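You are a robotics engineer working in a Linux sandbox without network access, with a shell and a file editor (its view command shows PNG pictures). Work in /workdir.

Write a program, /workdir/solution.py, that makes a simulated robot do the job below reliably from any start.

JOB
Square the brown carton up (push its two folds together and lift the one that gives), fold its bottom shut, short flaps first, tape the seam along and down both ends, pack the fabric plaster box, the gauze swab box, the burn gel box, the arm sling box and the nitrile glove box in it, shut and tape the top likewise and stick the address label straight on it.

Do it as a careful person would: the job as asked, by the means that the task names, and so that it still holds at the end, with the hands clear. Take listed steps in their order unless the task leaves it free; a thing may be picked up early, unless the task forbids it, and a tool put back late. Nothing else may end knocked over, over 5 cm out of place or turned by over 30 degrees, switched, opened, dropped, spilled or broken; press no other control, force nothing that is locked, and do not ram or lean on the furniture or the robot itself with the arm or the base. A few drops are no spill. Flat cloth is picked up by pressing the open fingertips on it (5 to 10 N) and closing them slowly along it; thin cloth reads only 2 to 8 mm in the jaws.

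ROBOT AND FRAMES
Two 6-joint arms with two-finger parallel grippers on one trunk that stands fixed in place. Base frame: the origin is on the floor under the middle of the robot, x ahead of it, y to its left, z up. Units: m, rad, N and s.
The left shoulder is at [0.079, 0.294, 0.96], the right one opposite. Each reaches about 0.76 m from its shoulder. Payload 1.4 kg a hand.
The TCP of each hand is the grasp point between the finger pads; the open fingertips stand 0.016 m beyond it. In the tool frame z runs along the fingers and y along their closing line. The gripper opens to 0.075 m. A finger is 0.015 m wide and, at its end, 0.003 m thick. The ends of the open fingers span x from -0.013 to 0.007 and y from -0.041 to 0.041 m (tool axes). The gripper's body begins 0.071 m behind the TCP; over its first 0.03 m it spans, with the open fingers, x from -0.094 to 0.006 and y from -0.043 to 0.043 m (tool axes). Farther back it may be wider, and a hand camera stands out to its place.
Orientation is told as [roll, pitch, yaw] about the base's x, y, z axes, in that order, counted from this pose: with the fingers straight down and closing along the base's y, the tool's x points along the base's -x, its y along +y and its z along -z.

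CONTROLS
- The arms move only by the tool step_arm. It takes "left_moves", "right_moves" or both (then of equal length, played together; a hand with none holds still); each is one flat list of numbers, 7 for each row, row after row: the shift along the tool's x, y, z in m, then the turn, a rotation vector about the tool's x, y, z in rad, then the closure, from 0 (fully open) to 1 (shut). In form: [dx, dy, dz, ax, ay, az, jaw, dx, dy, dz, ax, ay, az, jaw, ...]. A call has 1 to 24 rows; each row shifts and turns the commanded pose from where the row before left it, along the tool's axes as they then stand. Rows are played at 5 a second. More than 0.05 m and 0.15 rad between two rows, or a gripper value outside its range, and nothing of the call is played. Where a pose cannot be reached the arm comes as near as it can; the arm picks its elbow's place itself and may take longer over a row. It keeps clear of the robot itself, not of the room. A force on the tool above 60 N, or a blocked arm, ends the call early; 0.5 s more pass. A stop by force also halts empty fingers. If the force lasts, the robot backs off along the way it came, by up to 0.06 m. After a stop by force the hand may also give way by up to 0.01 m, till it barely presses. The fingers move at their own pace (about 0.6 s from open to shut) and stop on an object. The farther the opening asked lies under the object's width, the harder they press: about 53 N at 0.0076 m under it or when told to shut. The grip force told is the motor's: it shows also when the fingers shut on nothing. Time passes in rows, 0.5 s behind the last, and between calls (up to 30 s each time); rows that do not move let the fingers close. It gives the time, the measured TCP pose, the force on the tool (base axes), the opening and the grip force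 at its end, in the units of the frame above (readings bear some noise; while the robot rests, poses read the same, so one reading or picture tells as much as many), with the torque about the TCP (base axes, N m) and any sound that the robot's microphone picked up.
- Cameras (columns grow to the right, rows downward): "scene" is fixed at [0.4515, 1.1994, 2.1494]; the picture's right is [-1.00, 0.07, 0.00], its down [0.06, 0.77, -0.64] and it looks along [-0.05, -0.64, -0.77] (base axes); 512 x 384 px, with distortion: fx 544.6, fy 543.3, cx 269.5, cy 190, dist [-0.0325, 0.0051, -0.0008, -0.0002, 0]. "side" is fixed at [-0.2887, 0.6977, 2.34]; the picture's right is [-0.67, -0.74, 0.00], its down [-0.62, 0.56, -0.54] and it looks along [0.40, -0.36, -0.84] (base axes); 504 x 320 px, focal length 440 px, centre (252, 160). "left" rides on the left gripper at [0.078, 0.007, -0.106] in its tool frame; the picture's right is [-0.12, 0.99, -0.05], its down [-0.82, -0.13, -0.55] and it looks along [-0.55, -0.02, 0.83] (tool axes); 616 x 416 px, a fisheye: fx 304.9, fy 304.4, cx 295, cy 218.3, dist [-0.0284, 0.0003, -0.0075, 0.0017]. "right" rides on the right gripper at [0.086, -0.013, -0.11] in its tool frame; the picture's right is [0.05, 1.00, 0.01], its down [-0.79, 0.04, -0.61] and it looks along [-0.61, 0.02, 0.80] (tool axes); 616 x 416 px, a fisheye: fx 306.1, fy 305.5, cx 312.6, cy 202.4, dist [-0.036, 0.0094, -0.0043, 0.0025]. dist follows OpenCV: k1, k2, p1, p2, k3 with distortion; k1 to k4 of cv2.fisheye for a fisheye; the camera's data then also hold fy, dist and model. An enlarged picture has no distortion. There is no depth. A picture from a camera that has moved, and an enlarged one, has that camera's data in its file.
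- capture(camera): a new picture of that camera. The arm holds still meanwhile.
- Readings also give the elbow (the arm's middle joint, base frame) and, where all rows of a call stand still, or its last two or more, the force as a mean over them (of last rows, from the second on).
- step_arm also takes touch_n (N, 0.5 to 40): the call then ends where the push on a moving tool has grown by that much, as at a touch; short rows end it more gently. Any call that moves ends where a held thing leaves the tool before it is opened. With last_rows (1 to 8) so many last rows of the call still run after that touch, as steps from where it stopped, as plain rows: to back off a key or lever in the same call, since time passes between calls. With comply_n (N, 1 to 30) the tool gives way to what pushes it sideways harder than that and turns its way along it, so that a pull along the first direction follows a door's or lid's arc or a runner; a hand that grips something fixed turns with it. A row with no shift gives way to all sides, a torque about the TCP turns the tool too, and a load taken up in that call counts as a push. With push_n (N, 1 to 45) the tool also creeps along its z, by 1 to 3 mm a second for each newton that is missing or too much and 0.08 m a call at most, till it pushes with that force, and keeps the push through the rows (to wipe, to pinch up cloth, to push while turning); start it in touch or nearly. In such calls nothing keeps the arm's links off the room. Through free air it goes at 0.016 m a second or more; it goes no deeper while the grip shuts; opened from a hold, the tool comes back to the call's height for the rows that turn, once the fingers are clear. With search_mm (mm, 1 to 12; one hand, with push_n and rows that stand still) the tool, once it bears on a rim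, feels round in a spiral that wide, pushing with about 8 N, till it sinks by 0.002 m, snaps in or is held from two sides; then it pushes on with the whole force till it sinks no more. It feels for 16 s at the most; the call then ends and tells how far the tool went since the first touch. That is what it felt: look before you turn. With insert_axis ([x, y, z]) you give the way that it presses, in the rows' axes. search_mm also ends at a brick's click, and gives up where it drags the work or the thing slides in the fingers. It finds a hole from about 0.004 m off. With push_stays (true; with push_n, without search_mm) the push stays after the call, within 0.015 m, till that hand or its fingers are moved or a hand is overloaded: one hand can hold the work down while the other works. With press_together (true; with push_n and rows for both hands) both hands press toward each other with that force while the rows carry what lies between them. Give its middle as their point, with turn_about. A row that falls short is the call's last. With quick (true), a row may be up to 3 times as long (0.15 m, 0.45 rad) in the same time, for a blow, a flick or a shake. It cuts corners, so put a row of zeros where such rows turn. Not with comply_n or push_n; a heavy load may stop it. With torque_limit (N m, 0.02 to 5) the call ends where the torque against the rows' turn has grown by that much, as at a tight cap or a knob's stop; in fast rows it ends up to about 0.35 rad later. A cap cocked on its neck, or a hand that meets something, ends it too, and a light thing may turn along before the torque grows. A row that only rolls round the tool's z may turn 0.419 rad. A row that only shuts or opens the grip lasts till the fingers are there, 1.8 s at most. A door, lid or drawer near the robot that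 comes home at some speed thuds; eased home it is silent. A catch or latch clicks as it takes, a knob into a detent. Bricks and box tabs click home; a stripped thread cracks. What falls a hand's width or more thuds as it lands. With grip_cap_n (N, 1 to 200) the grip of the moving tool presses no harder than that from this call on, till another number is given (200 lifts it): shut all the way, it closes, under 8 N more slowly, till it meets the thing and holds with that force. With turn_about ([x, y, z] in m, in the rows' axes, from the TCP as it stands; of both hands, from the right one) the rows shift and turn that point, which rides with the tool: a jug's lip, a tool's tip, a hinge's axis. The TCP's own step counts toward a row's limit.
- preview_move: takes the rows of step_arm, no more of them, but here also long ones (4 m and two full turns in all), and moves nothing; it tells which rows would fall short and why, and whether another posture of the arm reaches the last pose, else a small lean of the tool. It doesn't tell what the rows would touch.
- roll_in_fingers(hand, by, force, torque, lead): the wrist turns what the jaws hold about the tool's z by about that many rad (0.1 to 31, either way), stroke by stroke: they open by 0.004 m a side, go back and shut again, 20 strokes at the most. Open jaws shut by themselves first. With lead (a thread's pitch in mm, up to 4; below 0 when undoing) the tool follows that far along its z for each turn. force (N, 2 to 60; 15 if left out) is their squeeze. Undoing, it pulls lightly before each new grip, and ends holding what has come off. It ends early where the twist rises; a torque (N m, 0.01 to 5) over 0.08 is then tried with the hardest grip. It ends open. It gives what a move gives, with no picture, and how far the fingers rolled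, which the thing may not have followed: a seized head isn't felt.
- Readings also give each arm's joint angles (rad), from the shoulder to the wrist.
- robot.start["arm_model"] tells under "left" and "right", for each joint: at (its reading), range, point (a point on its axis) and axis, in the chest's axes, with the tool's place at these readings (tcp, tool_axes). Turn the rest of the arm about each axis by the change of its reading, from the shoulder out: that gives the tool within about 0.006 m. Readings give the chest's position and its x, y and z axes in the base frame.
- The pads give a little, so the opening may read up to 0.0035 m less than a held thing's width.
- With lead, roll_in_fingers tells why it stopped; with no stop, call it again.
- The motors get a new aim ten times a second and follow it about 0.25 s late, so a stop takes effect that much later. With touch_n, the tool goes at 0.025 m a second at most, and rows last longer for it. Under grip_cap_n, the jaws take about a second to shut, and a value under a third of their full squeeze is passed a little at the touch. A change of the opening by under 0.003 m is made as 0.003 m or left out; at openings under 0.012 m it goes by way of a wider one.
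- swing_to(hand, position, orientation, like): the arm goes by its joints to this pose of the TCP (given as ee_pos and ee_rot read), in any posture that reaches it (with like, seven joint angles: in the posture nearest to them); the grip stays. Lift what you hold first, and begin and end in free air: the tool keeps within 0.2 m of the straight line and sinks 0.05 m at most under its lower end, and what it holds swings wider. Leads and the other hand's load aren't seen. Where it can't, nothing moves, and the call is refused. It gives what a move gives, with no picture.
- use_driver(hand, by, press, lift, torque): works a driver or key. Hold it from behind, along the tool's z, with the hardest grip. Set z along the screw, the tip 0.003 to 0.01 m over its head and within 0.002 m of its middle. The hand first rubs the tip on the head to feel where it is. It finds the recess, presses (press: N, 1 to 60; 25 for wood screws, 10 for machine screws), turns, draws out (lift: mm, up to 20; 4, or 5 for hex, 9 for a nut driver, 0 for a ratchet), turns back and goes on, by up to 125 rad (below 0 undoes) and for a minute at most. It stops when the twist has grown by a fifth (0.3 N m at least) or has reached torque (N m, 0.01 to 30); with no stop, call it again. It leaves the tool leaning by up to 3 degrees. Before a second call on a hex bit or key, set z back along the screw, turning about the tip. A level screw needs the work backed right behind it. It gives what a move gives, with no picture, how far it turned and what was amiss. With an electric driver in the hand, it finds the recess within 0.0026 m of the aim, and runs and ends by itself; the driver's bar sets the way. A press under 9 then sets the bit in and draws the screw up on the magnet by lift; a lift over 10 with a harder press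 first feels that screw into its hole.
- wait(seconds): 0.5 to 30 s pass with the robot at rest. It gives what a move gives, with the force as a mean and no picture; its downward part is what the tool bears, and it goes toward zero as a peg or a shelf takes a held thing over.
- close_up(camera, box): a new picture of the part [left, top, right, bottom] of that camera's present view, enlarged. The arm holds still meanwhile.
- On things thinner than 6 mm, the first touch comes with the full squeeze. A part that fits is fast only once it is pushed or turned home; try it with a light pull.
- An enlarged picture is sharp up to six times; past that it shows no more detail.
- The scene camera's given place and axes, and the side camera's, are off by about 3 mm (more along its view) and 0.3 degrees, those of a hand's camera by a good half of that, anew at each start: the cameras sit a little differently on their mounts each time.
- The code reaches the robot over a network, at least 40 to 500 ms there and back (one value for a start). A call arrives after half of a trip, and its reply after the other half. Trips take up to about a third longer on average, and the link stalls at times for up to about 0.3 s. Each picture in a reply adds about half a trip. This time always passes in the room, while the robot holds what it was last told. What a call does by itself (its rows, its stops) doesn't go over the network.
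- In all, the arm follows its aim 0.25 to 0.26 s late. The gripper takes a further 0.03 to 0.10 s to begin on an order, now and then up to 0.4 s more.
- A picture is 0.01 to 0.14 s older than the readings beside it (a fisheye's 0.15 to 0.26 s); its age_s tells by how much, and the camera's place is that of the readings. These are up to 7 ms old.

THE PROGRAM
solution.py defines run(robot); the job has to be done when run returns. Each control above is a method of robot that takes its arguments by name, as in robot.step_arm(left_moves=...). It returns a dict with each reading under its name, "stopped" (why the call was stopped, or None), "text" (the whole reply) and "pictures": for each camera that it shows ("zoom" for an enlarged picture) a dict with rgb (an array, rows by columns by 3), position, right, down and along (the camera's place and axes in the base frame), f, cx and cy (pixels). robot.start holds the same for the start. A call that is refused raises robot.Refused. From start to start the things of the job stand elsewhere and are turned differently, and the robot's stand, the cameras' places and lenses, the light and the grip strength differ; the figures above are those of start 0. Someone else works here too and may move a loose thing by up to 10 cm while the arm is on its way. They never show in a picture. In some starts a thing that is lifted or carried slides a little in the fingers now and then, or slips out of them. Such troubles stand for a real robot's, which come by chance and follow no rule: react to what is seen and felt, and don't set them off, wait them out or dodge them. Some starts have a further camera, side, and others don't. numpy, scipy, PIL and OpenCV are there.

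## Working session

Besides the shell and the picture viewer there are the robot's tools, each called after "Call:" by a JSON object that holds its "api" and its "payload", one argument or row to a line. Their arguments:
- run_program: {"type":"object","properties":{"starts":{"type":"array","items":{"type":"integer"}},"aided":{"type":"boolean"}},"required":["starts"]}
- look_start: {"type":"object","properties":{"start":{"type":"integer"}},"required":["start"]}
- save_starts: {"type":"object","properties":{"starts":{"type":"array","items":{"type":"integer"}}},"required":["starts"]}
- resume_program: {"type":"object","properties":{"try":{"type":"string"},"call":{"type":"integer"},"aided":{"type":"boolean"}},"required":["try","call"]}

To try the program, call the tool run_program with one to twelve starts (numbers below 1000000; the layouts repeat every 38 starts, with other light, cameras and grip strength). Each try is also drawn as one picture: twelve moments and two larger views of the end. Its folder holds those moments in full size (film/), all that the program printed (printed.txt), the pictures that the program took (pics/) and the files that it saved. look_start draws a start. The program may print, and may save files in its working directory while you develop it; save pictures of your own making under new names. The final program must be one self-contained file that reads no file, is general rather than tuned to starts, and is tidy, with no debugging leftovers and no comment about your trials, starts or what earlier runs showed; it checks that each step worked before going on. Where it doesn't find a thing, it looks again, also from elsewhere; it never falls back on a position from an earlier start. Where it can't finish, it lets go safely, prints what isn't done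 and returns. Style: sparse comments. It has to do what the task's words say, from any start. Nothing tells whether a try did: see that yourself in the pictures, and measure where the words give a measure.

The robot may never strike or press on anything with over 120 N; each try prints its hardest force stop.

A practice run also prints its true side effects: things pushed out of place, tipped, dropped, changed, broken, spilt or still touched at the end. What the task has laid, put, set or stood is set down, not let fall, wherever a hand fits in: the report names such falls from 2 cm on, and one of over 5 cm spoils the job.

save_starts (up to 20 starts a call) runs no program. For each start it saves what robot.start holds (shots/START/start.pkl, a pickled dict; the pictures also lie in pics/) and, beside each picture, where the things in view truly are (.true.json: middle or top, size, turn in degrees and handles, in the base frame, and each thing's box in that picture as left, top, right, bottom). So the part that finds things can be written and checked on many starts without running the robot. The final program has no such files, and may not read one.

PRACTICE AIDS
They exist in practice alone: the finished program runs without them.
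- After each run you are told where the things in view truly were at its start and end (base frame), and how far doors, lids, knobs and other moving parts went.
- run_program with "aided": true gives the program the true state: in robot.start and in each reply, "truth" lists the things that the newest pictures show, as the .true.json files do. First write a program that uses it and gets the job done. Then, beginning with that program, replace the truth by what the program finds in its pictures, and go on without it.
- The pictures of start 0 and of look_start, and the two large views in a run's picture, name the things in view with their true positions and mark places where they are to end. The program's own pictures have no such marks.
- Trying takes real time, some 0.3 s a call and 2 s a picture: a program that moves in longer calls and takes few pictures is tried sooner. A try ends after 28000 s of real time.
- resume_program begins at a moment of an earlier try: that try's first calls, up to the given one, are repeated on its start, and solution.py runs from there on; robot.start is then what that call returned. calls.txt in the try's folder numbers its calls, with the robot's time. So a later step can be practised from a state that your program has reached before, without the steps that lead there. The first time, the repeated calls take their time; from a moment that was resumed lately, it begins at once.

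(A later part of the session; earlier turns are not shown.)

```bash
cd /workdir && cat src/00_base.py src/10_space.py
```

```text
"""Erect a carton, tape its bottom, pack five boxes, tape its top and label it."""
import re
from dataclasses import dataclass, field, replace
from functools import cached_property
from itertools import product

import cv2
import numpy as np
from scipy import sparse
from scipy.ndimage import map_coordinates
from scipy.optimize import least_squares
from scipy.sparse.csgraph import connected_components, dijkstra
from scipy.spatial.distance import cdist
from scipy.spatial.transform import Rotation

X, Y, Z = np.eye(3)
DOWN = np.diag([-1.0, 1.0, -1.0])
rad = np.radians


class Failed(Exception):
    """A step could not be done."""


class NoRoom(Failed):
    """No plan was found."""


class Balked(Failed):
    """The robot cut a move short to keep clear of itself."""


class Moved(Failed):
    """A thing has been moved while the hand was on its way to it."""


# ---------------------------------------------------------------- geometry

def vec(*values):
    return np.array(values, float)


def norm(v):
    return np.sqrt(np.einsum("...i,...i", v, v))


def unit(v):
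    return np.asarray(v, float) / np.maximum(norm(v), 1e-12)[..., None]


def wrap(angle, period=2 * np.pi):
    return (angle + period / 2) % period - period / 2


def skew(v):
    return np.cross(np.eye(3), np.asarray(v, float)[..., None, :])


def turn(axis, angle):
    k = skew(axis)
    angle = np.asarray(angle, float)[..., None, None]
    return np.eye(3) + np.sin(angle) * k + (1 - np.cos(angle)) * (k @ k)


def exp(rotvec):
    return Rotation.from_rotvec(rotvec).as_matrix()


def log(matrix):
    return Rotation.from_matrix(matrix).as_rotvec()


def aim(z, x):
    """Axes with the given z, and x as near the given one as can be."""
    z = unit(z)
    x = unit(x - z * np.dot(x, z))
    return np.column_stack([x, np.cross(z, x), z])


def pose(position=(0, 0, 0), axes=np.eye(3)):
    position, axes = np.asarray(position, float), np.asarray(axes)
    T = np.zeros(np.broadcast_shapes(position.shape[:-1], axes.shape[:-2]) + (4, 4))
    T[..., :3, :3], T[..., :3, 3], T[..., 3, 3] = axes, position, 1
    return T


def inv(T):
    return np.linalg.inv(T)


def at(T, points):
    return np.asarray(points, float) @ T[:3, :3].T + T[:3, 3]


def shifted(T, by):
    return pose(by) @ T


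def turned(T, point, axis, angle):
    return pose(point, turn(axis, angle)) @ pose(-point) @ T


def yaw_of(v):
    return np.arctan2(v[1], v[0])


def apart(A, B):
    return norm(B[:3, 3] - A[:3, 3]), norm(log(A[:3, :3].T @ B[:3, :3]))


def between(A, B, share):
    share = np.asarray(share, float)[..., None]
    return pose(A[:3, 3] + share * (B[:3, 3] - A[:3, 3]), A[:3, :3] @ exp(share * log(A[:3, :3].T @ B[:3, :3])))


# ---------------------------------------------------------------- cameras

class View:
    """A picture with its lens, its camera's pose and the doubt in it, its colour cast, and the arms as they then stood."""

    def __init__(self, name, data):
        self.name, self.rgb = name, np.asarray(data["rgb"], np.uint8)
        self.f = vec(data["f"], data.get("fy", data["f"]))
        self.c = vec(data["cx"], data["cy"])
        self.model, self.dist = data.get("model"), data.get("dist")
        self.size = vec(*self.rgb.shape[1::-1])
        u, _, v = np.linalg.svd(np.column_stack([data["right"], data["down"], data["along"]]))
        self.told = self.T = pose(data["position"], u @ v)
        self.cast, self.arms = np.zeros(3), []
        self.sway = 0.004 if name in ("left", "right") else 0.0004

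    @cached_property
    def tones(self):
        """Brightness, red against green and blue against green, as logarithms."""
        logs = np.log(cv2.GaussianBlur(self.rgb.astype(np.float32), (0, 0), 0.7) + 10)
        return logs @ np.float32([(1 / 3, 1, 0), (1 / 3, -1, -1), (1 / 3, 0, 1)])

    def tones_at(self, pixels):
        grid = np.float32(pixels).reshape(len(pixels), -1, 2)
        tones = cv2.remap(self.tones, grid, None, cv2.INTER_LINEAR, borderMode=cv2.BORDER_REPLICATE)
        return tones.reshape(pixels.shape[:-1] + (3,)) - np.float32(self.cast)

    def _stretch(self, angle):
        return np.polyval(np.r_[self.dist[3::-1], 1], angle * angle)

    def pixels(self, points):
        v = (np.asarray(points, float) - self.T[:3, 3]) @ self.T[:3, :3]
        if self.model == "fisheye":
            angle = np.minimum(np.arctan2(norm(v[..., :2]), v[..., 2]), 1.5)
            xy = unit(v[..., :2]) * (angle * self._stretch(angle))[..., None]
        else:
            xy = v[..., :2] / np.maximum(v[..., 2:], 1e-3)
            if self.model:
                k1, k2, p1, p2, k3 = self.dist
                r2 = np.minimum(norm(xy) ** 2, 2)[..., None]
                xy = xy * (1 + r2 * (k1 + r2 * (k2 + r2 * k3)) + 2 * xy @ vec(p2, p1)[:, None]) + r2 * vec(p2, p1)
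        return xy * self.f + self.c

    def own_rays(self, pixels):
        xy = (np.asarray(pixels, float).reshape(-1, 2) - self.c) / self.f
        if self.model == "fisheye":
            angle = norm(xy)
            for _ in range(8):
                angle = norm(xy) / self._stretch(np.minimum(angle, 1.5))
            return np.column_stack([unit(xy) * np.sin(angle)[:, None], np.cos(angle)])
        if self.model:
            xy = cv2.undistortPoints(xy[:, None], np.eye(3), np.asarray(self.dist, float))[:, 0]
        return unit(np.column_stack([xy, np.ones(len(xy))]))

    def shows(self, pixels, border=2):
        inside = np.all((pixels >= border) & (pixels <= self.size - 1 - border), axis=-1)
        if self.model == "fisheye":
            inside &= norm((pixels - self.c) / self.f) < 0.98
        return inside

    def sees(self, points, hiders=()):
        eye = self.T[:3, 3]
        seen = self.shows(self.pixels(points)) & ((points - eye) @ self.T[:3, 2] > 0.04)
        for hider in [*hiders, *self.arms]:
            seen[seen] = ~hider.hides(eye, points[seen])
        return seen


# ---------------------------------------------------------------- arm model

UPPER, FORE, FORE_BEND, WRIST = 0.264, 0.25224, 0.24017, 0.074
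WRIST_TO_TCP = vec(0.044, 0, 0.1663)
LOW = vec(-2.58, -1.535, 0.035, -1.535, -1.535, -2.059)
HIGH = vec(2.58, 2.059, 3.054, 1.535, 1.535, 2.059)
USUAL = vec(0, 0.2, 1.7, 1.24, 0, 0)
STIFFNESS = vec(80, 80, 80, 10, 10, 10)
STICTION = vec(0.005, 0.016, 0.014, 0.010, 0.0075, 0.009)
FLEX = vec(0.001, 0.001, 0.001, 0.011, 0.015, 0.015)


class Arm:
    """Kinematics of one arm; all methods take stacks of poses or joint angles."""

    def __init__(self, base):
        self.base = base

    def links(self, q):
        """Frames at shoulder, elbow, first and second wrist joint, the roll joint and the TCP."""
        q = np.moveaxis(np.asarray(q, float), -1, 0)
        shoulder = pose(self.base, turn(Z, q[0])) @ pose((0.02, 0, 0), turn(Y, q[1]))
        elbow = shoulder @ pose((0, 0, UPPER), turn(Y, q[2]))
        pitch = elbow @ pose((-0.06, 0, 0.245), turn(Y, q[3]))
        swing = pitch @ pose((0, 0, WRIST), turn(X, q[4]))
        roll = swing @ pose(axes=turn(Z, q[5]))
        return shoulder, elbow, pitch, swing, roll, roll @ pose(WRIST_TO_TCP)

    def tool(self, q):
        return self.links(q)[-1]

    def joints(self, T):
        """Joint angles for tool poses, and their least distance from a limit."""
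        w = T[..., :3, 3] - T[..., :3, :3] @ WRIST_TO_TCP - self.base
        q1 = np.arctan2(w[..., 1], w[..., 0])
        M = turn(Z, -q1) @ T[..., :3, :3]
        pitch = wrap(np.arctan2(M[..., 0, 2], M[..., 2, 2]) - 2.4) + 2.4
        x = norm(w[..., :2]) - 0.02 - WRIST * np.sin(pitch)
        z = w[..., 2] - WRIST * np.cos(pitch)
        reach = np.hypot(x, z)
        bend = np.arccos(np.clip((reach ** 2 - UPPER ** 2 - FORE ** 2) / (2 * UPPER * FORE), -1, 1))
        q2 = np.arctan2(x, z) - np.arctan2(FORE * np.sin(bend), UPPER + FORE * np.cos(bend))
        q3 = bend + FORE_BEND
        q = np.stack([q1, q2, q3, pitch - q2 - q3, np.arcsin(np.clip(-M[..., 1, 2], -1, 1)),
                      np.arctan2(M[..., 1, 0], M[..., 1, 1])], axis=-1)
        return q, np.minimum(np.minimum(q - LOW, HIGH - q).min(axis=-1), (UPPER + FORE - reach) * 10)

    def torques(self, q, point, force):
        """Joint torques of a force at a point given in tool axes."""
        *frames, tcp = self.links(q)
        axes = [Z] + [F[:3, k] for F, k in zip(frames, (1, 1, 1, 0, 2))]
        places = [self.base] + [F[:3, 3] for F in frames]
        return np.sum(np.cross(at(tcp, point) - places, force) * axes, axis=1)

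    def own_weight(self, q):
        """Rough joint torques of the arm's own weight."""
        _, elbow, pitch, _, _, tcp = self.links(q)
        masses = ((1.2, elbow[:3, 3], 2), (1.37, pitch[:3, 3], 3), (0.5, at(pitch, (-0.05, 0, 0.11)), 4),
                  (0.55, at(tcp, (-0.044, 0, -0.09)), 6))
        return sum(self.torques(q, at(inv(tcp), place), -9.81 * mass * Z) * (np.arange(6) < joints)
                   for mass, place, joints in masses)


# ---------------------------------------------------------------- clearance

@dataclass
class Block:
    """A box-shaped obstacle; a contact that is meant is allowed for by slack."""
    T: np.ndarray
    size: np.ndarray
    slack: float = 0.0

    def distance(self, points):
        d = np.abs((points - self.T[:3, 3]) @ self.T[:3, :3]) - np.asarray(self.size) / 2
        return norm(np.maximum(d, 0)) + np.minimum(d.max(axis=-1), 0) + self.slack

    @property
    def corners(self):
        return at(self.T, np.array(list(product((-0.5, 0.5), repeat=3))) * self.size)

    def edges(self):
        """Points on the edges, each with the edge's direction."""
        points = np.array(list(product(np.linspace(-0.42, 0.42, 7), (-0.5, 0.5), (-0.5, 0.5))))
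        return np.vstack([np.c_[at(self.T, np.roll(points, k, axis=1) * self.size), np.tile(self.T[:3, k], (len(points), 1))]
                          for k in range(3) if self.size[k] > 0.005])

    def hides(self, eye, points):
        half = np.maximum(np.asarray(self.size) / 2 - self.slack - 0.0004, 0)
        start, way = (eye - self.T[:3, 3]) @ self.T[:3, :3], (points - eye) @ self.T[:3, :3] + 1e-12
        middle, reach = -start / way, half / np.abs(way)
        return (middle - reach).max(axis=-1).clip(0) < (middle + reach).min(axis=-1).clip(None, 1)


class Drum(Block):
    """A cylinder about the z axis."""

    def distance(self, points):
        own = (points - self.T[:3, 3]) @ self.T[:3, :3]
        d = np.stack([norm(own[..., :2]), np.abs(own[..., 2])], axis=-1) - self.size[1:] / 2
        return norm(np.maximum(d, 0)) + np.minimum(d.max(axis=-1), 0) + self.slack

    def edges(self):
        axes = turn(Z, np.linspace(0, 2 * np.pi, int(8 + 300 * self.size[0]), endpoint=False))
        return np.vstack([np.c_[at(self.T, (axes @ X + end * Z) * self.size / 2), axes @ Y @ self.T[:3, :3].T] for end in (-1, 1)])

    def hides(self, eye, points):
        back = points[..., None, :] + np.geomspace(0.002, 0.16, 14)[:, None] * unit(eye - points)[..., None, :]
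        return self.distance(back).min(axis=-1) < -0.0004


@dataclass
class Cluster:
    """An obstacle made of balls, each as x, y, z and radius."""
    balls: np.ndarray

    def distance(self, points):
        parts = np.array_split(points.reshape(-1, 3), points.size // 3000 + 1)
        return np.hstack([(cdist(part, self.balls[:, :3]) - self.balls[:, 3]).min(axis=1) for part in parts]).reshape(points.shape[:-1])

    def hides(self, eye, points):
        rays, balls = points.reshape(-1, 3) - eye, self.balls[:, :3] - eye
        along = np.float32(unit(rays)) @ np.float32(balls).T
        grazing = np.sqrt(np.maximum(norm(balls) ** 2 - (self.balls[:, 3] + 0.005) ** 2, 0.03 ** 2))
        met = (along > np.float32(grazing)) & (along < np.float32(norm(rays))[:, None])
        return met.any(axis=1).reshape(points.shape[:-1])


def string(start, end, radius, count):
    return np.linspace(vec(*start, radius), vec(*end, radius), count)


def placed(T, balls):
    centres = balls[:, :3] @ T[..., :3, :3].mT + T[..., None, :3, 3]
    return np.concatenate([centres, np.broadcast_to(balls[:, 3:], centres.shape[:-1] + (1,))], axis=-1)


# z, thickness and the x of the back edge
SECTIONS = ((0.0145, 0.003, -0.008), (0.009, 0.004, -0.014), (0.003, 0.005, -0.019), (-0.004, 0.007, -0.025),
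            (-0.012, 0.011, -0.032), (-0.022, 0.015, -0.039), (-0.033, 0.019, -0.05), (-0.046, 0.023, -0.072),
            (-0.06, 0.026, -0.098))
FINGER = np.vstack([string((back + t / 2, t / 2, z), (0.007 - t / 2, t / 2, z), t / 2, 4) for z, t, back in SECTIONS])
PALM = np.vstack([string((-0.088, y, -0.083), (-0.005, y, -0.083), 0.015, 5) for y in (-0.033, 0, 0.033)]
                 + [string((-0.044, 0, -0.11), (-0.044, 0, -0.18), 0.036, 3),
                    string((0.005, 0, -0.128), (0.065, 0, -0.122), 0.012, 4), [(0.087, 0, -0.118, 0.026)]])
LIMBS = (string((0, 0, 0.09), (0, 0, UPPER), 0.05, 4),
         np.vstack([string((-0.057, -0.028, 0.018), (-0.057, 0.028, 0.018), 0.058, 2),
                    np.linspace((-0.06, 0, 0.09, 0.041), (-0.06, 0, 0.246, 0.051), 5)]),
         np.vstack([string((-0.04, 0, WRIST), (-0.075, 0, WRIST), 0.036, 2), [(-0.055, 0, 0.03, 0.036)]]))
OWN_ARM = Cluster(string((0, 0, 0), (0, 0, UPPER), 0.05, 7))


def tool_balls(gap):
    finger = FINGER + (0, gap / 2, 0, 0)
    return np.vstack([finger, finger * (1, -1, 1, 1), PALM])


def clearance(balls, obstacles, enough=0.05):
    """Least distance between each set of balls and the obstacles."""
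    least = np.full(len(balls), enough)
    leaders = np.arange(balls.shape[1]) // 6 * 6
    reach = np.maximum.reduceat(norm(balls[..., :3] - balls[:, leaders, :3]) + balls[..., 3], leaders[::6], axis=1)
    for obstacle in obstacles:
        near = obstacle.distance(balls[:, ::6, :3]) - reach < least[:, None]
        if near.any():
            sets, which = np.nonzero(near[:, leaders // 6])
            np.minimum.at(least, sets, obstacle.distance(balls[sets, which, :3]) - balls[sets, which, 3])
    return least


def eased(blocks, slack):
    return [replace(block, slack=slack) for block in blocks]
```

```bash
cd /workdir && cat src/20_rig.py src/30_calib.py
```

```text
# ---------------------------------------------------------------- moving

OPEN_WIDTH = 0.075
MOST_ROWS = 24
TIP = vec(0.005, 0, 0.016)


@dataclass
class Aim:
    """A true tool pose, the opening, and the force that a point of the tool is to exert there."""
    T: np.ndarray
    gap: float = None
    push: np.ndarray = field(default_factory=lambda: np.zeros(3))
    point: np.ndarray = field(default_factory=lambda: TIP)


class Hand(Arm):
    """An arm with its calibration, its last order and its last readings."""

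    def __init__(self, name, start):
        model = start["arm_model"][name]
        super().__init__(vec(*model["point"][0][:2], model["point"][1][2]) + start["chest position"])
        self.name, self.side = name, 1 if name == "left" else -1
        self.offset, self.shift, self.flex, self.stiction = np.zeros(6), np.zeros(3), FLEX, STICTION
        self.heading, self.trim = np.zeros(6), np.zeros(6)
        self.carry()
        self.read(start)
        self.order, self.adrift = self.told, False
        self.goal = Aim(self.T, OPEN_WIDTH)
        self.lens = View(name, start["pictures"][name])
        self.mount = inv(self.told) @ self.lens.told

    def read(self, reply):
        angles = Rotation.from_euler("xyz", reply[self.name + "_ee_rot"])
        self.told = pose(reply[self.name + "_ee_pos"] + self.shift, angles.as_matrix() @ DOWN)
        self.q = self.joints(self.told)[0]
        self.gap = reply[self.name + "_gripper_width"]

    def carry(self, thing=None, hold=pose()):
        """Note what the hand holds, and the tool's pose in that thing's frame."""
        self.thing, self.hold = thing, hold
        self.held = placed(inv(hold), thing.balls()) if thing else np.zeros((0, 4))
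        self.load = (thing.mass if thing else 0.0, inv(hold)[:3, 3])

    @property
    def busy(self):
        return bool(self.thing or self.goal.push.any() or self.gap > self.goal.gap + 0.0015)

    @property
    def strain(self):
        """Joint torques from outside, as the joints' lag behind their order shows them."""
        return (self.q - self.joints(self.order)[0] + self.heading * self.stiction) * STIFFNESS

    @property
    def true_q(self):
        return self.q + self.offset + self.flex * (self.own_weight(self.q) + self.strain)

    @property
    def T(self):
        return self.tool(self.true_q)

    def balls(self, q, gap=None):
        shoulder, elbow, pitch, _, _, tcp = self.links(q)
        tool = np.vstack([tool_balls(self.gap if gap is None else gap), self.held])
        return np.concatenate([placed(T, part) for T, part in zip((tcp, shoulder, elbow, pitch), (tool, *LIMBS))], axis=-2)

    def clearance(self, q, obstacles, gap=None, enough=0.05):
        balls = self.balls(q, gap)
        tool, shoulder = balls[:, 2:2 * len(FINGER) + len(PALM):4], inv(self.links(q)[0])
        own = OWN_ARM.distance(tool[..., :3] @ shoulder[:, :3, :3].mT + shoulder[:, None, :3, 3]) - tool[..., 3]
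        return np.minimum(clearance(balls, obstacles, enough), own.min(axis=1))

    def obstacle(self, T=None, gap=None):
        balls = self.balls(self.true_q if T is None else self.joints(T)[0], gap)
        return Cluster(balls[(balls[:, 3] > 0.009) | (np.arange(len(balls)) % 3 == 0)])

    def weight(self, q):
        return self.torques(q, self.load[1], -9.81 * self.load[0] * Z)

    def weigh(self, centre):
        """The mass that hangs at a point of the tool."""
        per_kilo = self.torques(self.q, centre, -9.81 * Z) / (STICTION * STIFFNESS)
        return per_kilo @ (self.strain / (STICTION * STIFFNESS)) / (per_kilo @ per_kilo)

    def levers(self, point):
        return np.column_stack([self.torques(self.q, point, axis) for axis in (X, Y, Z)])

    def felt(self, point=TIP):
        """The force on a point of the tool, without the load's weight."""
        trust = 1 / (STICTION * STIFFNESS)
        return np.linalg.lstsq(self.levers(point) * trust[:, None], (self.strain - self.weight(self.q)) * trust)[0]

    @property
    def miss(self):
        return at(self.goal.T, self.goal.point) - at(self.T, self.goal.point)

    def lacking(self):
        """The force that would take the tool's point to its goal."""
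        levers = self.levers(self.goal.point)
        return np.linalg.solve(levers.T / STIFFNESS @ levers + np.eye(3) / 1500, self.miss)

    def orders(self, aims):
        """Poses to command so that the soft, sticky joints reach the aims."""
        out, last = [], self.joints(self.goal.T)[0]
        for goal in aims:
            q = self.joints(goal.T)[0]
            self.heading = np.clip(self.heading + (q - last) / 0.003, -1, 1)
            outside = self.weight(q) - self.torques(q, goal.point, goal.push)
            motor = q - self.offset - self.flex * (self.own_weight(q) + outside)
            motor += self.heading * self.stiction + self.trim - outside / STIFFNESS
            out.append(self.tool(np.clip(motor, LOW + 0.004, HIGH - 0.004)))
            last = q
        return out

    def row(self, order, goal):
        step = inv(self.order) @ order
        self.order, self.goal = order, goal
        return [*step[:3, 3], *log(step[:3, :3]), np.clip(1 - goal.gap / OPEN_WIDTH, 0, 1)]

    def halt(self, gap):
        """After a stop, the measured pose is the commanded one."""
        self.order, self.heading, self.adrift = self.told, np.zeros(6), True
        self.goal = Aim(self.T, gap)


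def rows_of(start, aims, counts):
    """Aims for single rows: so many for each leg of the way."""
    out = []
    for goal, count in zip(aims, counts):
        goal = replace(goal, gap=start.gap if goal.gap is None else goal.gap)
        for share in np.arange(1, count + 1) / count:
            out.append(replace(goal, T=between(start.T, goal.T, share),
                               push=start.push + share * (goal.push - start.push)))
        start = goal
    return out


class Rig:
    """The robot, moved in true coordinates."""

    def __init__(self, robot):
        self.robot, self.heard = robot, ""
        self.left, self.right = self.hands = [Hand(name, robot.start) for name in ("left", "right")]
        self.fixed = {name: View(name, data) for name, data in robot.start["pictures"].items()
                      if name in ("scene", "side")}
        grey = np.vstack([hand.balls(hand.q) for hand in self.hands])
        grey = grey[grey[:, 3] > 0.009, :3]
        for view in (*self.fixed.values(), self.left.lens, self.right.lens):
            if view.sees(grey).sum() > 10:
                view.cast = np.median(view.tones_at(view.pixels(grey[view.sees(grey)])), axis=0) * (0, 1, 1)

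    def other(self, hand):
        return self.right if hand is self.left else self.left

    def call(self, name, **arguments):
        reply = getattr(self.robot, name)(**arguments)
        for hand in self.hands:
            if hand.name + "_ee_pos" in reply:
                hand.read(reply)
        self.heard += " " + str(reply.get("heard", ""))
        return reply

    def hears(self, sound):
        """Whether the sound came since this was last asked."""
        heard, self.heard = self.heard, ""
        return sound in heard

    def move(self, ways, speed=0.15, spin=0.55, rest=0, **options):
        """Move hands along their lists of aims, leg by leg together."""
        ways = {hand: [a if isinstance(a, Aim) else Aim(a) for a in way] for hand, way in ways.items()}
        legs = max(map(len, ways.values()))
        counts = np.ones(legs + rest, int)
        for hand, way in ways.items():
            way += way[-1:] * (len(counts) - len(way))
            for k, (a, b) in enumerate(zip([hand.goal] + way, way)):
                far, angle = apart(a.T, b.T)
                counts[k] = max(counts[k], np.ceil(5 * max(far / speed, angle / spin, norm(b.push - a.push) / 8) - 1e-6))
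        rows = {hand: rows_of(hand.goal, way, counts) for hand, way in ways.items()}
        orders = {hand: hand.orders(rows[hand]) for hand in ways}
        steps = []
        for k in range(counts.sum()):
            spans = {hand: (orders[hand][k - 1] if k else hand.order, orders[hand][k]) for hand in ways}
            parts = int(max(np.max(vec(*apart(*span)) / (0.049, 0.148)) for span in spans.values())) + 1
            steps += [{hand: (between(*spans[hand], (i + 1) / parts), rows[hand][k]) for hand in ways}
                      for i in range(parts)]
        for first in range(0, len(steps), MOST_ROWS):
            played = self.play(steps[first:first + MOST_ROWS], options)
            if played is not None:
                return self.move({hand: [step[hand][1] for step in steps[first + played:]] for hand in ways}, speed, spin, **options)

    def play(self, steps, options):
        """Send rows. A row that falls short is the last one. After a false alarm, returns how many were played whole."""
        steps = [{hand: (hand.order, hand.goal) for hand in steps[0]}] + steps
        gripped = {hand: hand.gap for hand in steps[0] if hand.goal.gap == 0 and hand.gap > 0.001}
        moves = {hand.name + "_moves": [float(x) for step in steps[1:] for x in hand.row(*step[hand])] for hand in steps[0]}
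        reply = self.call("step_arm", **moves, **options)
        for name, row, short in re.findall(r"(left|right) hand out of reach\D*(\d+)(?:.*short by ([\d.]+) m)?", reply["text"]):
            for hand, (order, goal) in steps[int(row)].items():
                if hand.name == name:
                    last, before = steps[int(row) - 1][hand]
                    share = min(1, float(short or 0) / (apart(order, last)[0] + 1e-6))
                    hand.order, hand.goal = between(order, last, share), replace(goal, T=between(goal.T, before.T, share))
                    hand.adrift = True
                elif hand.order is steps[-1][hand][0]:
                    hand.order, hand.goal = order, goal
        if reply["stopped"]:
            k = np.argmin([sum(np.dot(apart(hand.T, goal.T), (1, 0.1)) + abs(hand.gap - goal.gap) for hand, (_, goal) in step.items())
                           for step in steps])
            for hand, (_, goal) in steps[k].items():
                hand.halt(goal.gap)
            if "held thing" not in reply["stopped"] or any(hand.gap < 0.6 * gap for hand, gap in gripped.items()):
                raise Failed("a move was stopped: %s" % reply["stopped"])
            return min(k, len(steps) - 2)
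        if any(apart(hand.order, order)[0] > 0.012 for hand, (order, _) in steps[-1].items()):
            raise Balked("a pose was out of reach")
        return None

    def go(self, hand, *aims, **how):
        self.move({hand: aims}, **how)

    def lead(self, ways, most=6.0, sliding=False, speed=0.05):
        """Move against a resistance, leg by leg, making up the force that lacks; when sliding, only across the push."""
        extra = {hand: np.zeros(3) for hand in ways}
        for aims in zip(*ways.values()):
            for hand, goal in zip(ways, aims):
                extra[hand] -= sliding * unit(goal.push) * (extra[hand] @ unit(goal.push))
                extra[hand] *= most / max(norm(extra[hand]), most)
            self.move({hand: [replace(goal, push=goal.push + extra[hand])] for hand, goal in zip(ways, aims)}, speed)
            for hand in ways:
                extra[hand] += 0.8 * hand.lacking()

    def grip(self, hand, gap, force=200):
        self.go(hand, replace(hand.goal, gap=gap), rest=3 if force == 200 else 7, grip_cap_n=force)
        return hand.gap

    def settle(self, hand, within=0.0015, point=TIP):
        """Take out what is left of the error, in free air."""
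        for _ in range(3):
            if norm(at(hand.T, point) - at(hand.goal.T, point)) < within:
                break
            miss = hand.joints(hand.goal.T)[0] - hand.true_q
            short = miss * hand.heading > 0
            hand.trim += np.clip(miss, -0.05, 0.05) * (short | (np.abs(miss) > hand.stiction))
            hand.heading = np.where(~short & (np.abs(miss) > 0.003), 0.6 * np.sign(miss), hand.heading)
            self.go(hand, hand.goal, rest=1)

    def swing(self, hand, T):
        """Go by the joints; this also makes the commanded pose known again."""
        hand.trim = np.zeros(6)
        goal = Aim(T, hand.goal.gap)
        order = hand.orders([goal])[0]
        angles = Rotation.from_matrix(order[:3, :3] @ DOWN).as_euler("xyz")
        try:
            reply = self.call("swing_to", hand=hand.name, position=(order[:3, 3] - hand.shift).tolist(),
                              orientation=angles.tolist())
        except self.robot.Refused:
            return False
        if reply["stopped"]:
            hand.halt(goal.gap)
            return False
        hand.order, hand.goal, hand.adrift = order, goal, False
        return True

    def camera(self, name):
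        """The named camera's lens at its present, true pose."""
        for hand in self.hands:
            hand.lens.T = hand.T @ hand.mount
        camera = self.fixed.get(name) or getattr(self, name).lens
        camera.arms = [hand.obstacle() for hand in self.hands]
        return camera

    def look(self, name, points=None):
        """A whole picture, or an enlarged one of the part that holds the points (None if out of view)."""
        camera = self.camera(name)
        if points is None:
            view = View(name, self.call("capture", camera=name)["pictures"][name])
        else:
            pixels = camera.pixels(points)
            low, high = np.maximum(pixels.min(axis=0) - 3, 0), np.minimum(pixels.max(axis=0) + 3, camera.size)
            if np.any(high - low < 12):
                return None
            try:
                reply = self.call("close_up", camera=name, box=[int(x) for x in (*low, *high)])
            except self.robot.Refused:
                return None
            view = View(name, reply["pictures"]["zoom"])
        view.T, view.cast, view.arms = camera.T, camera.cast, camera.arms
        return view


# ---------------------------------------------------------------- calibration

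def features(view):
    sift = cv2.SIFT_create(1500, contrastThreshold=0.02, enable_precise_upscale=True)
    keys, looks = sift.detectAndCompute(cv2.cvtColor(view.rgb, cv2.COLOR_RGB2GRAY), None)
    if len(keys) < 2:
        return np.tile(Z, (2, 1)), np.zeros((2, 128), np.float32)
    return view.own_rays([key.pt for key in keys]), np.sqrt(looks / looks.sum(axis=1, keepdims=True))


def matches(one, two, A, B):
    """Indices of the features that two pictures share, taken from poses A and B."""
    likeness = one[1] @ two[1].T
    a, b = np.arange(len(likeness)), likeness.argmax(axis=1)
    best, mutual = likeness[a, b], likeness.argmax(axis=0)[b] == a
    likeness[a, b] = 0
    good = mutual & (1 - best < 0.6 * (1 - likeness.max(axis=1)))
    ra, rb = one[0][a], two[0][b]
    baseline = B[:3, 3] - A[:3, 3]
    if norm(baseline) < 1e-4:
        good &= norm(ra - rb) < 0.002
        return a[good], b[good]
    good &= np.abs(np.cross(ra @ A[:3, :3].T, rb @ B[:3, :3].T) @ unit(baseline)) < 0.2
    good &= (ra[:, 2] > 0.3) & (rb[:, 2] > 0.3) & (norm(ra - rb) > 0.01)
    a, b, ra, rb = a[good], b[good], ra[good], rb[good]
    if len(a) >= 12:
        _, fits = cv2.findEssentialMat(ra[:, :2] / ra[:, 2:], rb[:, :2] / rb[:, 2:], np.eye(3), cv2.RANSAC, 0.99, 0.003)
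        if fits is not None and fits.sum() >= 10:
            return a[fits.ravel() > 0], b[fits.ravel() > 0]
    return a[:0], b[:0]


def tracks(views):
    """Sightings of points seen thrice or more: the view's number, the point's number and the ray."""
    found = [features(view) for view in views]
    first = np.cumsum([0] + [len(rays) for rays, _ in found])
    links = np.hstack([np.array(matches(found[i], found[j], views[i].T, views[j].T)) + first[[i, j], None]
                       for i in range(len(views)) for j in range(i)])
    graph = sparse.coo_matrix((np.ones(links.shape[1]), links), (first[-1],) * 2)
    label = connected_components(graph, directed=False)[1]
    keep = np.bincount(label)[label] >= 3
    if keep.sum() < 200:
        raise Failed("the cameras show too little to calibrate the arms")
    seen_in = np.repeat(np.arange(len(views)), np.diff(first))
    return seen_in[keep], np.unique(label[keep], return_inverse=True)[1], np.vstack([f[0] for f in found])[keep]


def summed(index, values, shape):
    total = np.zeros(shape + values.shape[1:])
    np.add.at(total, index, values)
    return total


def adjust(views, poses_of, spread):
    """Bundle adjustment of the parameters behind the views' poses. Returns them and the well seen points."""
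    view, point, rays = tracks(views)
    focal = vec(*[v.f[0] for v in views])[view]
    x, N, K, eye = np.zeros(len(spread)), point.max() + 1, len(views), np.eye(3)
    T = poses_of(x)[view]
    d = np.einsum("nij,nj->ni", T[:, :3, :3], rays)
    across = eye - d[:, :, None] * d[:, None]
    P = np.linalg.solve(summed(point, across + 1e-3 * eye, (N,)),
                        summed(point, across @ T[:, :3, 3:] + 1e-3 * (T[:, :3, 3:] + 0.4 * d[..., None]), (N,)))[..., 0]
    for step in range(24):
        T = poses_of(x)
        moved = (poses_of(x + 1e-6 * np.eye(len(x))) - T) / 1e-6
        turns = (moved[..., :3, :3] @ T[:, :3, :3].mT)[..., [2, 0, 1], [1, 2, 0]]
        D = np.concatenate([moved[..., :3, 3], turns], axis=2).reshape(len(x), -1).T
        d = np.einsum("nij,nj->ni", T[view, :3, :3], rays)
        far, v = norm(P[point] - T[view, :3, 3]), unit(P[point] - T[view, :3, 3])
        miss = (v - d) * focal[:, None]
        scale = max(0.7, 20 * 0.75 ** step)
        w = ((far > 0.08) / (scale ** 2 + norm(miss) ** 2))[:, None, None]
        by_point = (eye - v[:, :, None] * v[:, None]) * (focal / far)[:, None, None]
        by_view = np.concatenate([-by_point, skew(v) * focal[:, None, None]], axis=2)
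        V = inv(summed(point, w * by_point @ by_point, (N,)) + 10 * eye)
        W = summed((point, view), w * by_view.mT @ by_point, (N, K)).reshape(N, K * 6, 3)
        U = sparse.block_diag(list(summed(view, w * by_view.mT @ by_view, (K,)))).toarray()
        point_slope = summed(point, w * by_point @ miss[..., None], (N,))
        slope = summed(view, w * by_view.mT @ miss[..., None], (K,)).ravel() - (W @ V @ point_slope).sum(axis=0)[:, 0]
        curve = U - np.tensordot(W @ V, W, ([0, 2], [0, 2]))
        dx = -np.linalg.solve(D.T @ curve @ D + np.diag(spread ** -2), D.T @ slope + x / spread ** 2)
        x += dx
        P -= (V @ (point_slope + W.mT @ (D @ dx)[:, None]))[..., 0]
    return x, P[np.bincount(point, norm(miss) < 1.2) >= 4]


def calibrate(rig, views):
    """Find the arms' offsets and flex and the cameras' true places from pictures of the room."""
    fixed = list(rig.fixed)
    per_hand = np.r_[0.015, 0.015, 0.015, 0.06, 0.06, 0.06, FLEX * 0.6, [0.002] * 3, [0.003] * 3, [0.005] * 6]
    per_view = vec(0.001, 0.001, 0.001, 0.002, 0.003, 0.004)
    spread = np.r_[per_hand, per_hand, np.tile([0.004] * 3 + [0.005] * 3, len(fixed)), np.tile(per_view, len(views))]
    on_hand = [[k for k, view in enumerate(views) if view.name == hand.name] for hand in rig.hands]
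    angles = [np.array([views[k].q for k in own]) for own in on_hand]
    weights = [np.array([hand.own_weight(q) for q in own]) for hand, own in zip(rig.hands, angles)]

    def moved_by(T, by):
        return T @ pose(by[..., :3], turn(unit(by[..., 3:]), norm(by[..., 3:])))

    def base_shift(hand, offset, flex, error):
        # the readings are nearly right at the fingertips of an arm in its usual posture
        truly = USUAL + offset + (FLEX + flex) * hand.own_weight(USUAL)
        return error[..., :3] + (hand.tool(USUAL) - hand.tool(truly))[..., :3, 3]

    def poses_of(x):
        T = np.zeros(x.shape[:-1] + (len(views), 4, 4))
        x = x.reshape(x.shape[:-1] + (-1, 6))
        for k, name in enumerate(fixed):
            T[..., [view.name == name for view in views], :, :] = moved_by(rig.fixed[name].told, x[..., [8 + k], :])
        for k, hand in enumerate(rig.hands):
            offset, flex, mount, error = (x[..., [4 * k + i], :] for i in range(4))
            q = angles[k] + offset + (FLEX + flex) * weights[k] + x[..., 8 + len(fixed):, :][..., on_hand[k], :]
            tools = shifted(hand.tool(q), base_shift(hand, offset, flex, error))
            T[..., on_hand[k], :, :] = tools @ moved_by(hand.mount, mount)
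        return T

    best, points = adjust(views, poses_of, spread)
    for view, T in zip(views, poses_of(best)):
        view.T = T
    best = best.reshape(-1, 6)
    for k, name in enumerate(fixed):
        rig.fixed[name].T = moved_by(rig.fixed[name].told, best[8 + k])
    for k, hand in enumerate(rig.hands):
        hand.offset, flex, mount, error = best[4 * k:4 * k + 4]
        hand.flex, hand.mount = FLEX + flex, moved_by(hand.mount, mount)
        hand.shift = base_shift(hand, hand.offset, flex, error)
        hand.base = hand.base + hand.shift
        hand.told, hand.order = shifted(hand.told, hand.shift), shifted(hand.order, hand.shift)
        hand.goal = Aim(hand.T, hand.goal.gap)
    return points
```

```bash
cd /workdir && cat src/35_fit.py src/40_plan.py src/42_survey.py
```

```text
# ---------------------------------------------------------------- fitting shapes to pictures

def crossings(view, points, along, reach):
    """Look across a shape's edges: the directions in space, and the offsets and strengths of the picture's edges there."""
    rays = points - view.T[:3, 3]
    across = unit(np.cross(rays, along))
    step = max(np.median(norm(rays)) / view.f[0], 0.0005)
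    offsets = np.arange(-int(reach / step) - 4, int(reach / step) + 5) * step
    lines = view.pixels(points[:, None] + offsets[:, None] * across[:, None])
    tangent = view.pixels(points + step * unit(np.cross(across, rays))) - view.pixels(points)
    profile = view.tones_at(lines[:, :, None] + np.arange(-3, 4)[:, None] * tangent[:, None, None]).mean(axis=2)
    slope = norm((profile[:, 2:] - profile[:, :-2]) * (1, 1.5, 1.5))
    before, here, after = slope[:, :-2], slope[:, 1:-1], slope[:, 2:]
    peak = (here >= before) & (here > after) & view.shows(lines[:, 2:-2])
    places = offsets[2:-2] + step * peak * (after - before) / np.maximum(4 * here - 2 * after - 2 * before, 1e-9)
    strength = peak * here ** 2 / (here ** 2 + 0.05 ** 2 + (0.3 * here.max(axis=1, keepdims=True)) ** 2)
    best = np.argsort(-strength, axis=1)[:, :5]
    return across, np.take_along_axis(places, best, 1), np.take_along_axis(strength, best, 1)


def shown(view, edges):
    """How clearly a picture has an edge at each of these."""
    _, places, strength = crossings(view, *np.split(edges.reshape(-1, 6), 2, axis=1), 0.004)
    return (strength / (1 + (places / 0.003) ** 4)).max(axis=1).reshape(edges.shape[:-1])


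def edges_of(parts):
    return np.vstack([part.edges() for part in parts])


def fit(views, thing, spread, hiders=()):
    """Vary a thing till its edges lie on the pictures'. Returns it and the share of its edges that were found."""
    random, own, support = np.random.default_rng(0), len(spread), 0.0
    x = np.zeros(own + 2 * len(views))
    for scatter in (1, 0.5, 0.15):
        parts = thing.varied(x[:own] * spread).shape()
        edges = edges_of(parts)
        moves = np.stack([edges_of(thing.varied(x[:own] * spread + 0.01 * step).shape()) - edges if step.any() else 0 * edges
                          for step in np.diag(spread)], axis=-1)[:, :3] / 0.01
        wide = np.clip(scatter * np.sqrt(np.mean(norm(moves) ** 2)), 0.0015, 0.015)
        found = []
        for k, view in enumerate(views):
            seen = view.sees(edges[:, :3], [*parts, *hiders])
            if seen.sum() > 5:
                sways = view.sway * skew(edges[seen, :3] - view.T[:3, 3]) @ view.T[:3, :2] @ np.eye(2, 2 * len(views), 2 * k)
                across, places, strength = crossings(view, edges[seen, :3] + sways @ x[own:], edges[seen, 3:], 2.5 * wide)
                found.append((np.einsum("ni,nij->nj", across, np.dstack([moves[seen], sways])), places, strength))
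        if not found:
            return thing, 0.0
        slopes, places, strength = (np.float32(np.vstack(part)) for part in zip(*found))
        steps = np.zeros((int(40 * scatter), len(x)))
        steps[1:, :own] = random.normal(0, scatter, (len(steps) - 1, own))
        for width in np.geomspace(max(0.5 * wide, 0.001), 0.001, 7):
            miss = places - np.float32(steps @ slopes.T)[..., None]
            near = strength / (1 + (miss / np.float32(1.5 * width)) ** 2) ** 2
            weight = 0.2 * near.max(axis=2) / width ** 2
            pull = weight * (near * miss).sum(axis=2) / (near.sum(axis=2) + 1e-9)
            off = x + steps
            steps += np.linalg.solve(slopes.T * weight[:, None] @ slopes + np.eye(len(x)), (pull @ slopes - off)[..., None])[..., 0]
        best = np.argmax(near.max(axis=2).sum(axis=1) - norm(off) ** 2)
        x, support = x + steps[best], near[best].max(axis=1).sum() / (len(slopes) + 5)
    return thing.varied(x[:own] * spread), support


@dataclass(frozen=True)
class Colour:
    """The range of a colour's tints from pale to deep, and the least brightness that counts fully."""
    pale: tuple
    deep: tuple
    within: float = 0.07
    bright: float = 3.7

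    def likeness(self, tones):
        tint, span = tones[..., 1:] - np.float32(self.pale), np.float32(self.deep) - np.float32(self.pale)
        off = norm(tint - np.clip(tint @ span / (span @ span), 0, 1)[..., None] * span)
        return np.exp(-0.5 * (off / self.within) ** 2) * np.clip(1 + 2 * (tones[..., 0] - self.bright), 0, 1)

    def share(self, views, parts, hiders):
        """How much of a shape shows this colour."""
        points = np.vstack([0.8 * part.edges()[:, :3] + 0.2 * part.T[:3, 3] for part in parts])
        seen = [self.likeness(view.tones_at(view.pixels(points)))[view.sees(points, hiders)] for view in views]
        return np.concatenate([[0], *seen]).mean()


class Chart:
    """What the views show on a level plane through an area, as maps of tones and of the edges that they agree on."""

    def __init__(self, views, area, height, hiders=(), cell=0.005):
        xs, ys = (np.arange(own.min(), own.max(), cell) for own in area.corners.T[:2])
        self.cell, self.points = cell, np.stack(np.meshgrid(xs, ys, height), axis=-1)[:, :, 0]
        self.inside = area.distance(self.points) <= 0
        self.tones = np.array([view.tones_at(view.pixels(self.points)) for view in views])
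        self.weights = np.float32([view.sees(self.points, hiders) * (unit(view.T[:3, 3] - self.points)[..., 2] ** 2 + 0.1)
                                   for view in views])
        self.weights /= self.weights.sum(axis=0) + 0.02
        by_y, by_x = np.gradient(self.tones * np.float32((1, 1.5, 1.5)), axis=(1, 2))
        slopes = np.sum((by_x + 1j * by_y) / (np.hypot(by_x, by_y) + 0.05) * self.weights[..., None], axis=0)
        self.edges = np.sum(slopes ** 2, axis=-1) / (np.sum(np.abs(slopes) ** 2, axis=-1) + 0.15)

    def matches(self, colour, parts, yaws, rim):
        """For each yaw and place, how well a shape's section stands out in its colour and by its outline."""
        likeness = np.sum((colour.likeness(self.tones) - 0.25) * self.weights, axis=0)
        cells = int((max(norm(part.corners[:, :2]).max() for part in parts) + rim) / self.cell)
        steps = np.arange(-cells, cells + 1) * self.cell
        around = np.stack(np.meshgrid(steps, steps, self.points[0, 0, 2]), axis=-1)[:, :, 0]
        out = []
        for yaw in yaws:
            far = np.min([part.distance(around @ turn(Z, yaw)) for part in parts], axis=0) / self.cell
            inner, outer = far < 0.5, (far > 1) & (far < rim / self.cell)
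            by_y, by_x = np.gradient(far)
            outline = (by_x + 1j * by_y) ** 2 * (np.abs(far) < 1)
            outline /= np.abs(outline).sum() + 1
            pairs = ((likeness, inner / (inner.sum() + 1) - 0.7 * outer / (outer.sum() + 1)),
                     (self.edges.real, outline.real), (self.edges.imag, outline.imag))
            out.append(sum(cv2.filter2D(np.float32(shown), -1, np.float32(wanted), borderType=cv2.BORDER_CONSTANT)
                           for shown, wanted in pairs))
        return np.where(self.inside, out, -1)


def search(charts, colour, parts, yaws):
    """The likeliest level shifts and turns that bring a shape, built over the origin, to where the charts show it."""
    cell, points = charts[0].cell, charts[0].points
    scores = np.mean([chart.matches(colour, parts, yaws, 4 * cell) for chart in charts], axis=0)
    for _ in range(3):
        k, *place = np.unravel_index(scores.argmax(), scores.shape)
        yield pose(points[tuple(place)] * (1, 1, 0), turn(Z, yaws[k]))
        scores[:, norm(points - points[tuple(place)]) < 4 * cell] = -1


# ---------------------------------------------------------------- planning

TRUNK = [Block(pose((-0.07, 0, 0.86)), (0.44, 0.9, 0.1)), Block(pose((-0.07, 0, 0.45)), (0.36, 0.36, 0.8)),
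         Block(pose((-0.044, 0.01, 1.3)), (0.08, 0.09, 0.8))]


def all_axes(step=0.22):
    """Tool axes spread evenly over the directions from straight down to a little above level."""
    out = []
    for tilt in np.arange(0, 1.75, step):
        for bearing in np.linspace(0, 2 * np.pi, max(1, round(2 * np.pi * np.sin(tilt) / step)), endpoint=False):
            lean = turn(turn(Z, bearing) @ Y, -tilt) @ DOWN
            out += list(lean @ turn(Z, np.arange(20) * np.pi / 10))
    return np.array(out)


ANY_AXES = all_axes()


def facing(direction, within):
    return ANY_AXES[ANY_AXES[:, :, 2] @ unit(direction) > np.cos(within)]


def clinging(lean):
    """Tool axes whose fingertips do not slip on a level face, as the fingers' smooth front edges do."""
    axes = facing(-Z, lean)
    return axes[np.abs(axes[:, 2, 0]) < 0.5]


def touching(place, axes, point=TIP):
    """Tool poses that bring a point of the tool to a place."""
    return pose(place, axes) @ pose(-np.asarray(point))


def pinches(places, closing, step=0.12):
    """Tool poses at the places that close along a direction."""
    axes = aim(closing, vec(0.31, 0.47, 0.83))[:, [1, 2, 0]] @ turn(Y, np.arange(0, 2 * np.pi, step))
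    axes = np.vstack([axes, axes @ turn(Z, np.pi)])
    return pose(np.reshape(places, (-1, 1, 3)), axes).reshape(-1, 4, 4)


def unease(hand, T, obstacles, gap, room=0.015):
    """Cost of tool poses for being near joint limits or obstacles; over 100 where they cannot be taken."""
    if T.size > 16 * 6000 and len(T) > 1:
        return np.concatenate([unease(hand, part, obstacles, gap, room) for part in np.array_split(T, 2)])
    q, margin = hand.joints(T)
    cost = np.where(margin > 0.05, 0.03 / np.maximum(margin, 0.05) ** 1.5 + 0.05 * norm(q[..., 4:]) ** 2, 1e4)
    usable = cost < 100
    if obstacles and usable.any():
        clear = hand.clearance(q[usable], obstacles, gap, room)
        cost[usable] += 4 * (1 - clear / room) ** 2 + 100 * (clear < 0)
    return cost


def best_way(hand, stations, gap, liking=0.0, room=0.015, steady=3.0):
    """One pose from each station's (poses, obstacles), turning little between them. Returns the poses and their cost."""
    total, trail, last = None, [], None
    for T, obstacles in stations:
        if not len(T):
            return [], np.inf
        cost = unease(hand, T, obstacles, gap, room) + liking
        keep = np.argsort(cost)[:400]
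        T, cost = T[keep], cost[keep]
        if last is None:
            total, back = cost, None
        else:
            turning = cdist(T[:, :3, :3].reshape(-1, 9), last[:, :3, :3].reshape(-1, 9)) / np.sqrt(2)
            through = total + steady * turning * (1 + 3 * turning)
            total, back = cost + through.min(axis=1), through.argmin(axis=1)
        trail.append((T, back))
        last = T
    k, way = total.argmin(), []
    for T, back in trail[::-1]:
        way.append(T[k])
        k = None if back is None else back[k]
    return way[::-1], total.min()


def feasible(plan, cost, what):
    if cost >= 100:
        raise NoRoom("there is no room to " + what)
    return plan


def passes(check, *arguments, but=NoRoom):
    try:
        check(*arguments)
    except but:
        return False
    return True


def route(hand, start, end, obstacles, room=0.025):
    """Joint angles along a free way from start to end, or None."""
    weights = vec(0.45, 0.4, 0.35, 0.25, 0.2, 0.1)
    at_ends = np.minimum(hand.clearance(np.array([start, end]), obstacles) - 0.002, room)

    def free(q):
        needed = np.minimum((at_ends + 0.15 * cdist(q * weights, [start * weights, end * weights])).min(axis=1), room)
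        return hand.clearance(q, obstacles) >= needed

    def line(a, b):
        return np.linspace(a, b, int(norm((b - a) * weights) / 0.012) + 2)

    if free(line(start, end)).all():
        return line(start, end)
    random = np.random.default_rng(0)
    backed = [hand.joints(shifted(T, up * Z) @ pose((0, 0, -back))) for T in hand.tool([start, end])
              for up, back in product((0, 0.03, 0.07, 0.14), (0, 0.03, 0.07, 0.12))]
    for count, spread in ((150, 0.3), (500, 0.55)):
        nodes = start + random.uniform(-0.15, 1.15, (count, 1)).clip(0, 1) * (end - start)
        nodes += random.normal(0, spread, (count, 6)) * random.uniform(0.2, 1, (count, 1))
        nodes = np.vstack([nodes.clip(LOW + 0.1, HIGH - 0.1)] + [q.clip(LOW + 0.05, HIGH - 0.05) for q, _ in backed])
        nodes = np.vstack([start, end, nodes[free(nodes) & (norm(hand.joints(hand.tool(nodes))[0] - nodes) < 1e-3)]])
        length = cdist(nodes * weights, nodes * weights) + 0.01
        checked = set()
        for _ in range(2 * count):
            far, before = dijkstra(length, indices=1, return_predecessors=True)
            if np.isinf(far[0]):
                break
            path = [0]
            while path[-1] != 1:
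                path.append(before[path[-1]])
            for a, b in zip(path, path[1:]):
                if (a, b) not in checked and not free(line(nodes[a], nodes[b])).all():
                    length[a, b] = length[b, a] = 0
                    break
                checked.add((a, b))
            else:
                return np.vstack([line(nodes[a], nodes[b]) for a, b in zip(path, path[1:])])
    return None


def travel(rig, hand, T, obstacles, gap=None):
    """Take a hand through free air to a pose."""
    if gap is not None and abs(gap - hand.goal.gap) > 0.002:
        rig.grip(hand, gap)
    obstacles = [*obstacles, *TRUNK, rig.other(hand).obstacle()]
    for room in (0.025, 0.04, 0.05):
        way = route(hand, np.clip(hand.joints(hand.goal.T)[0], LOW, HIGH), hand.joints(T)[0], obstacles, room)
        if way is None:
            break
        hand.trim = np.zeros(6)
        if hand.adrift:
            rig.swing(hand, hand.goal.T)
        try:
            rig.go(hand, *hand.tool(way[:0:-3][::-1]), speed=0.15 if hand.thing else 0.22, spin=0.7)
        except Balked:
            continue
        if hand.adrift:
            rig.swing(hand, T)
        return
    raise NoRoom("the %s arm finds no free way" % hand.name)


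def way_out(hand, T, obstacles, gap=None, way=None, room=0.028):
    """Poses that lead from this one into free air, about backwards or about in a given direction."""
    leans = np.array([(0, 0, 1)] + [(r * np.cos(a), r * np.sin(a), 1) for r in (0.35, 0.9) for a in np.arange(8) * np.pi / 4])
    steps = 0.012 * leans @ aim(-T[:3, 2] if way is None else way, vec(0.31, 0.47, 0.83)).T
    poses, clear = [T], [-1.0]
    while clear[-1] < room and len(poses) < 20:
        wanted = shifted(poses[-1], steps)
        q = hand.joints(wanted)[0].clip(LOW + 0.04, HIGH - 0.04)
        free = hand.clearance(q, obstacles, gap, room)
        k = np.argmax(free - 0.004 * norm(leans[:, :2]) - 3 * norm((hand.tool(q) - wanted)[:, :3, 3]))
        poses.append(hand.tool(q[k]))
        clear.append(free[k])
    return poses[:np.argmax(clear) + 1]


def hover(rig, hand, T, obstacles, gap=None, way=None):
    """Travel to where the way out of a pose ends. Returns the way in."""
    poses = way_out(hand, T, [*obstacles, *TRUNK], gap, way)
    travel(rig, hand, poses[-1], obstacles, gap)
    return poses[-2::-1]


def reach(rig, hand, T, obstacles, gap=None, way=None):
    rig.go(hand, *hover(rig, hand, T, obstacles, gap, way), speed=0.07)
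    rig.settle(hand, 0.002)


def withdraw(rig, hand, obstacles, way=None):
    hand.trim = np.zeros(6)
    rig.go(hand, *way_out(hand, hand.goal.T, [*obstacles, *TRUNK], None, way)[1:], speed=0.085)


def make_way(rig, hand, obstacles):
    if norm((hand.goal.T - hand.park)[:3, 3]) > 0.01:
        travel(rig, hand, hand.park, obstacles)


# ---------------------------------------------------------------- looking around

# x, y (towards the hand's own side), z, roll, pitch, yaw of the left hand; the right one mirrors them
OUTLOOKS = ((0.34, 0.33, 0.96, 0.5, -0.03, 0.2), (0.38, 0.30, 0.93, -0.15, -0.1, -1.3),
            (0.30, 0.22, 0.99, -0.5, -0.1, 0.2), (0.42, 0.22, 0.98, 0.3, -0.5, -0.7),
            (0.38, 0.25, 0.93, -0.1, 0.0, 1.2), (0.38, 0.02, 0.98, -0.2, -0.2, -0.1),
            (0.36, -0.10, 0.95, -0.6, -0.3, 0.2), (0.33, 0.05, 0.92, 0.4, -0.2, -1.5),
            (0.28, 0.15, 0.93, 0.1, 0.1, -0.3))
NEAREST_WALL = Block(pose((0.5, -0.95, 1)), (3, 1, 2))


def choose_parking(rig, walls):
    """Poses beside the work that leave the scene camera the best view, and turn the hands' cameras to the work."""
    work = np.array(list(product(np.linspace(0.28, 0.62, 5), np.linspace(-0.5, 0.5, 11), (0.8,))))
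    for hand in rig.hands:
        poses = []
        for bearing, out in product((1.0, 1.4, 0.6, 1.8, 0.2), (0.24, 0.16)):
            T = pose(hand.base * (1, 1, 0) + turn(Z, bearing * hand.side) @ vec(out, 0, 1.02), facing(-Z, 0.7))
            cameras = T @ hand.mount
            askance = norm(cameras[:, :3, 2] - unit(work.mean(axis=0) - cameras[:, :3, 3]))
            poses.append(T[np.argmin(unease(hand, T, [], None) + 6 * askance ** 2)])
        poses = np.array(poses)
        balls = hand.balls(hand.joints(poses)[0], OPEN_WIDTH)
        hidden = [Cluster(own).hides(rig.fixed["scene"].T[:3, 3], work) @ (1 + 2 * (np.abs(work[:, 1]) < 0.25)) for own in balls]
        hand.park = poses[np.argmin(hidden + np.arange(len(poses)) - 1e4 * clearance(balls, walls + TRUNK, 0.035))]


def survey(rig):
    """Look at the bench from many sides and calibrate. Returns the views and the points found in them."""
    choose_parking(rig, [NEAREST_WALL])
    for hand in rig.hands:
        rig.swing(hand, hand.park)
    views = []
    for name in rig.fixed:
        views.append(rig.look(name))
        for y in (-0.35, 0, 0.35):
            views.append(rig.look(name, Block(pose((0.5, y, 0.8)), vec(0.5, 0.4, 0)).corners))
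    for hand in rig.hands:
        lags = []
        for x, y, z, roll, pitch, yaw in OUTLOOKS:
            axes = Rotation.from_euler("xyz", (roll * hand.side, pitch, yaw * hand.side)).as_matrix() @ DOWN
            T = pose((x, y * hand.side, z), axes)
            if rig.swing(hand, hand.tool(hand.joints(T)[0] + 0.03 * vec(1, 1, -1, 1, 1, 1) * (-1) ** len(lags))):
                rig.go(hand, T, speed=0.03, rest=2)
                views.append(rig.look(hand.name))
                views[-1].q = hand.q
                lags.append((hand.joints(hand.order)[0] - hand.q) * hand.heading)
        if len(lags) < 4:
            raise Failed("the %s arm cannot look around" % hand.name)
        hand.stiction = np.clip(np.mean(lags, axis=0), 0.4 * STICTION, 2 * STICTION)
        rig.swing(hand, hand.park)
    views = [view for view in views if view]
    return views, calibrate(rig, views)
```

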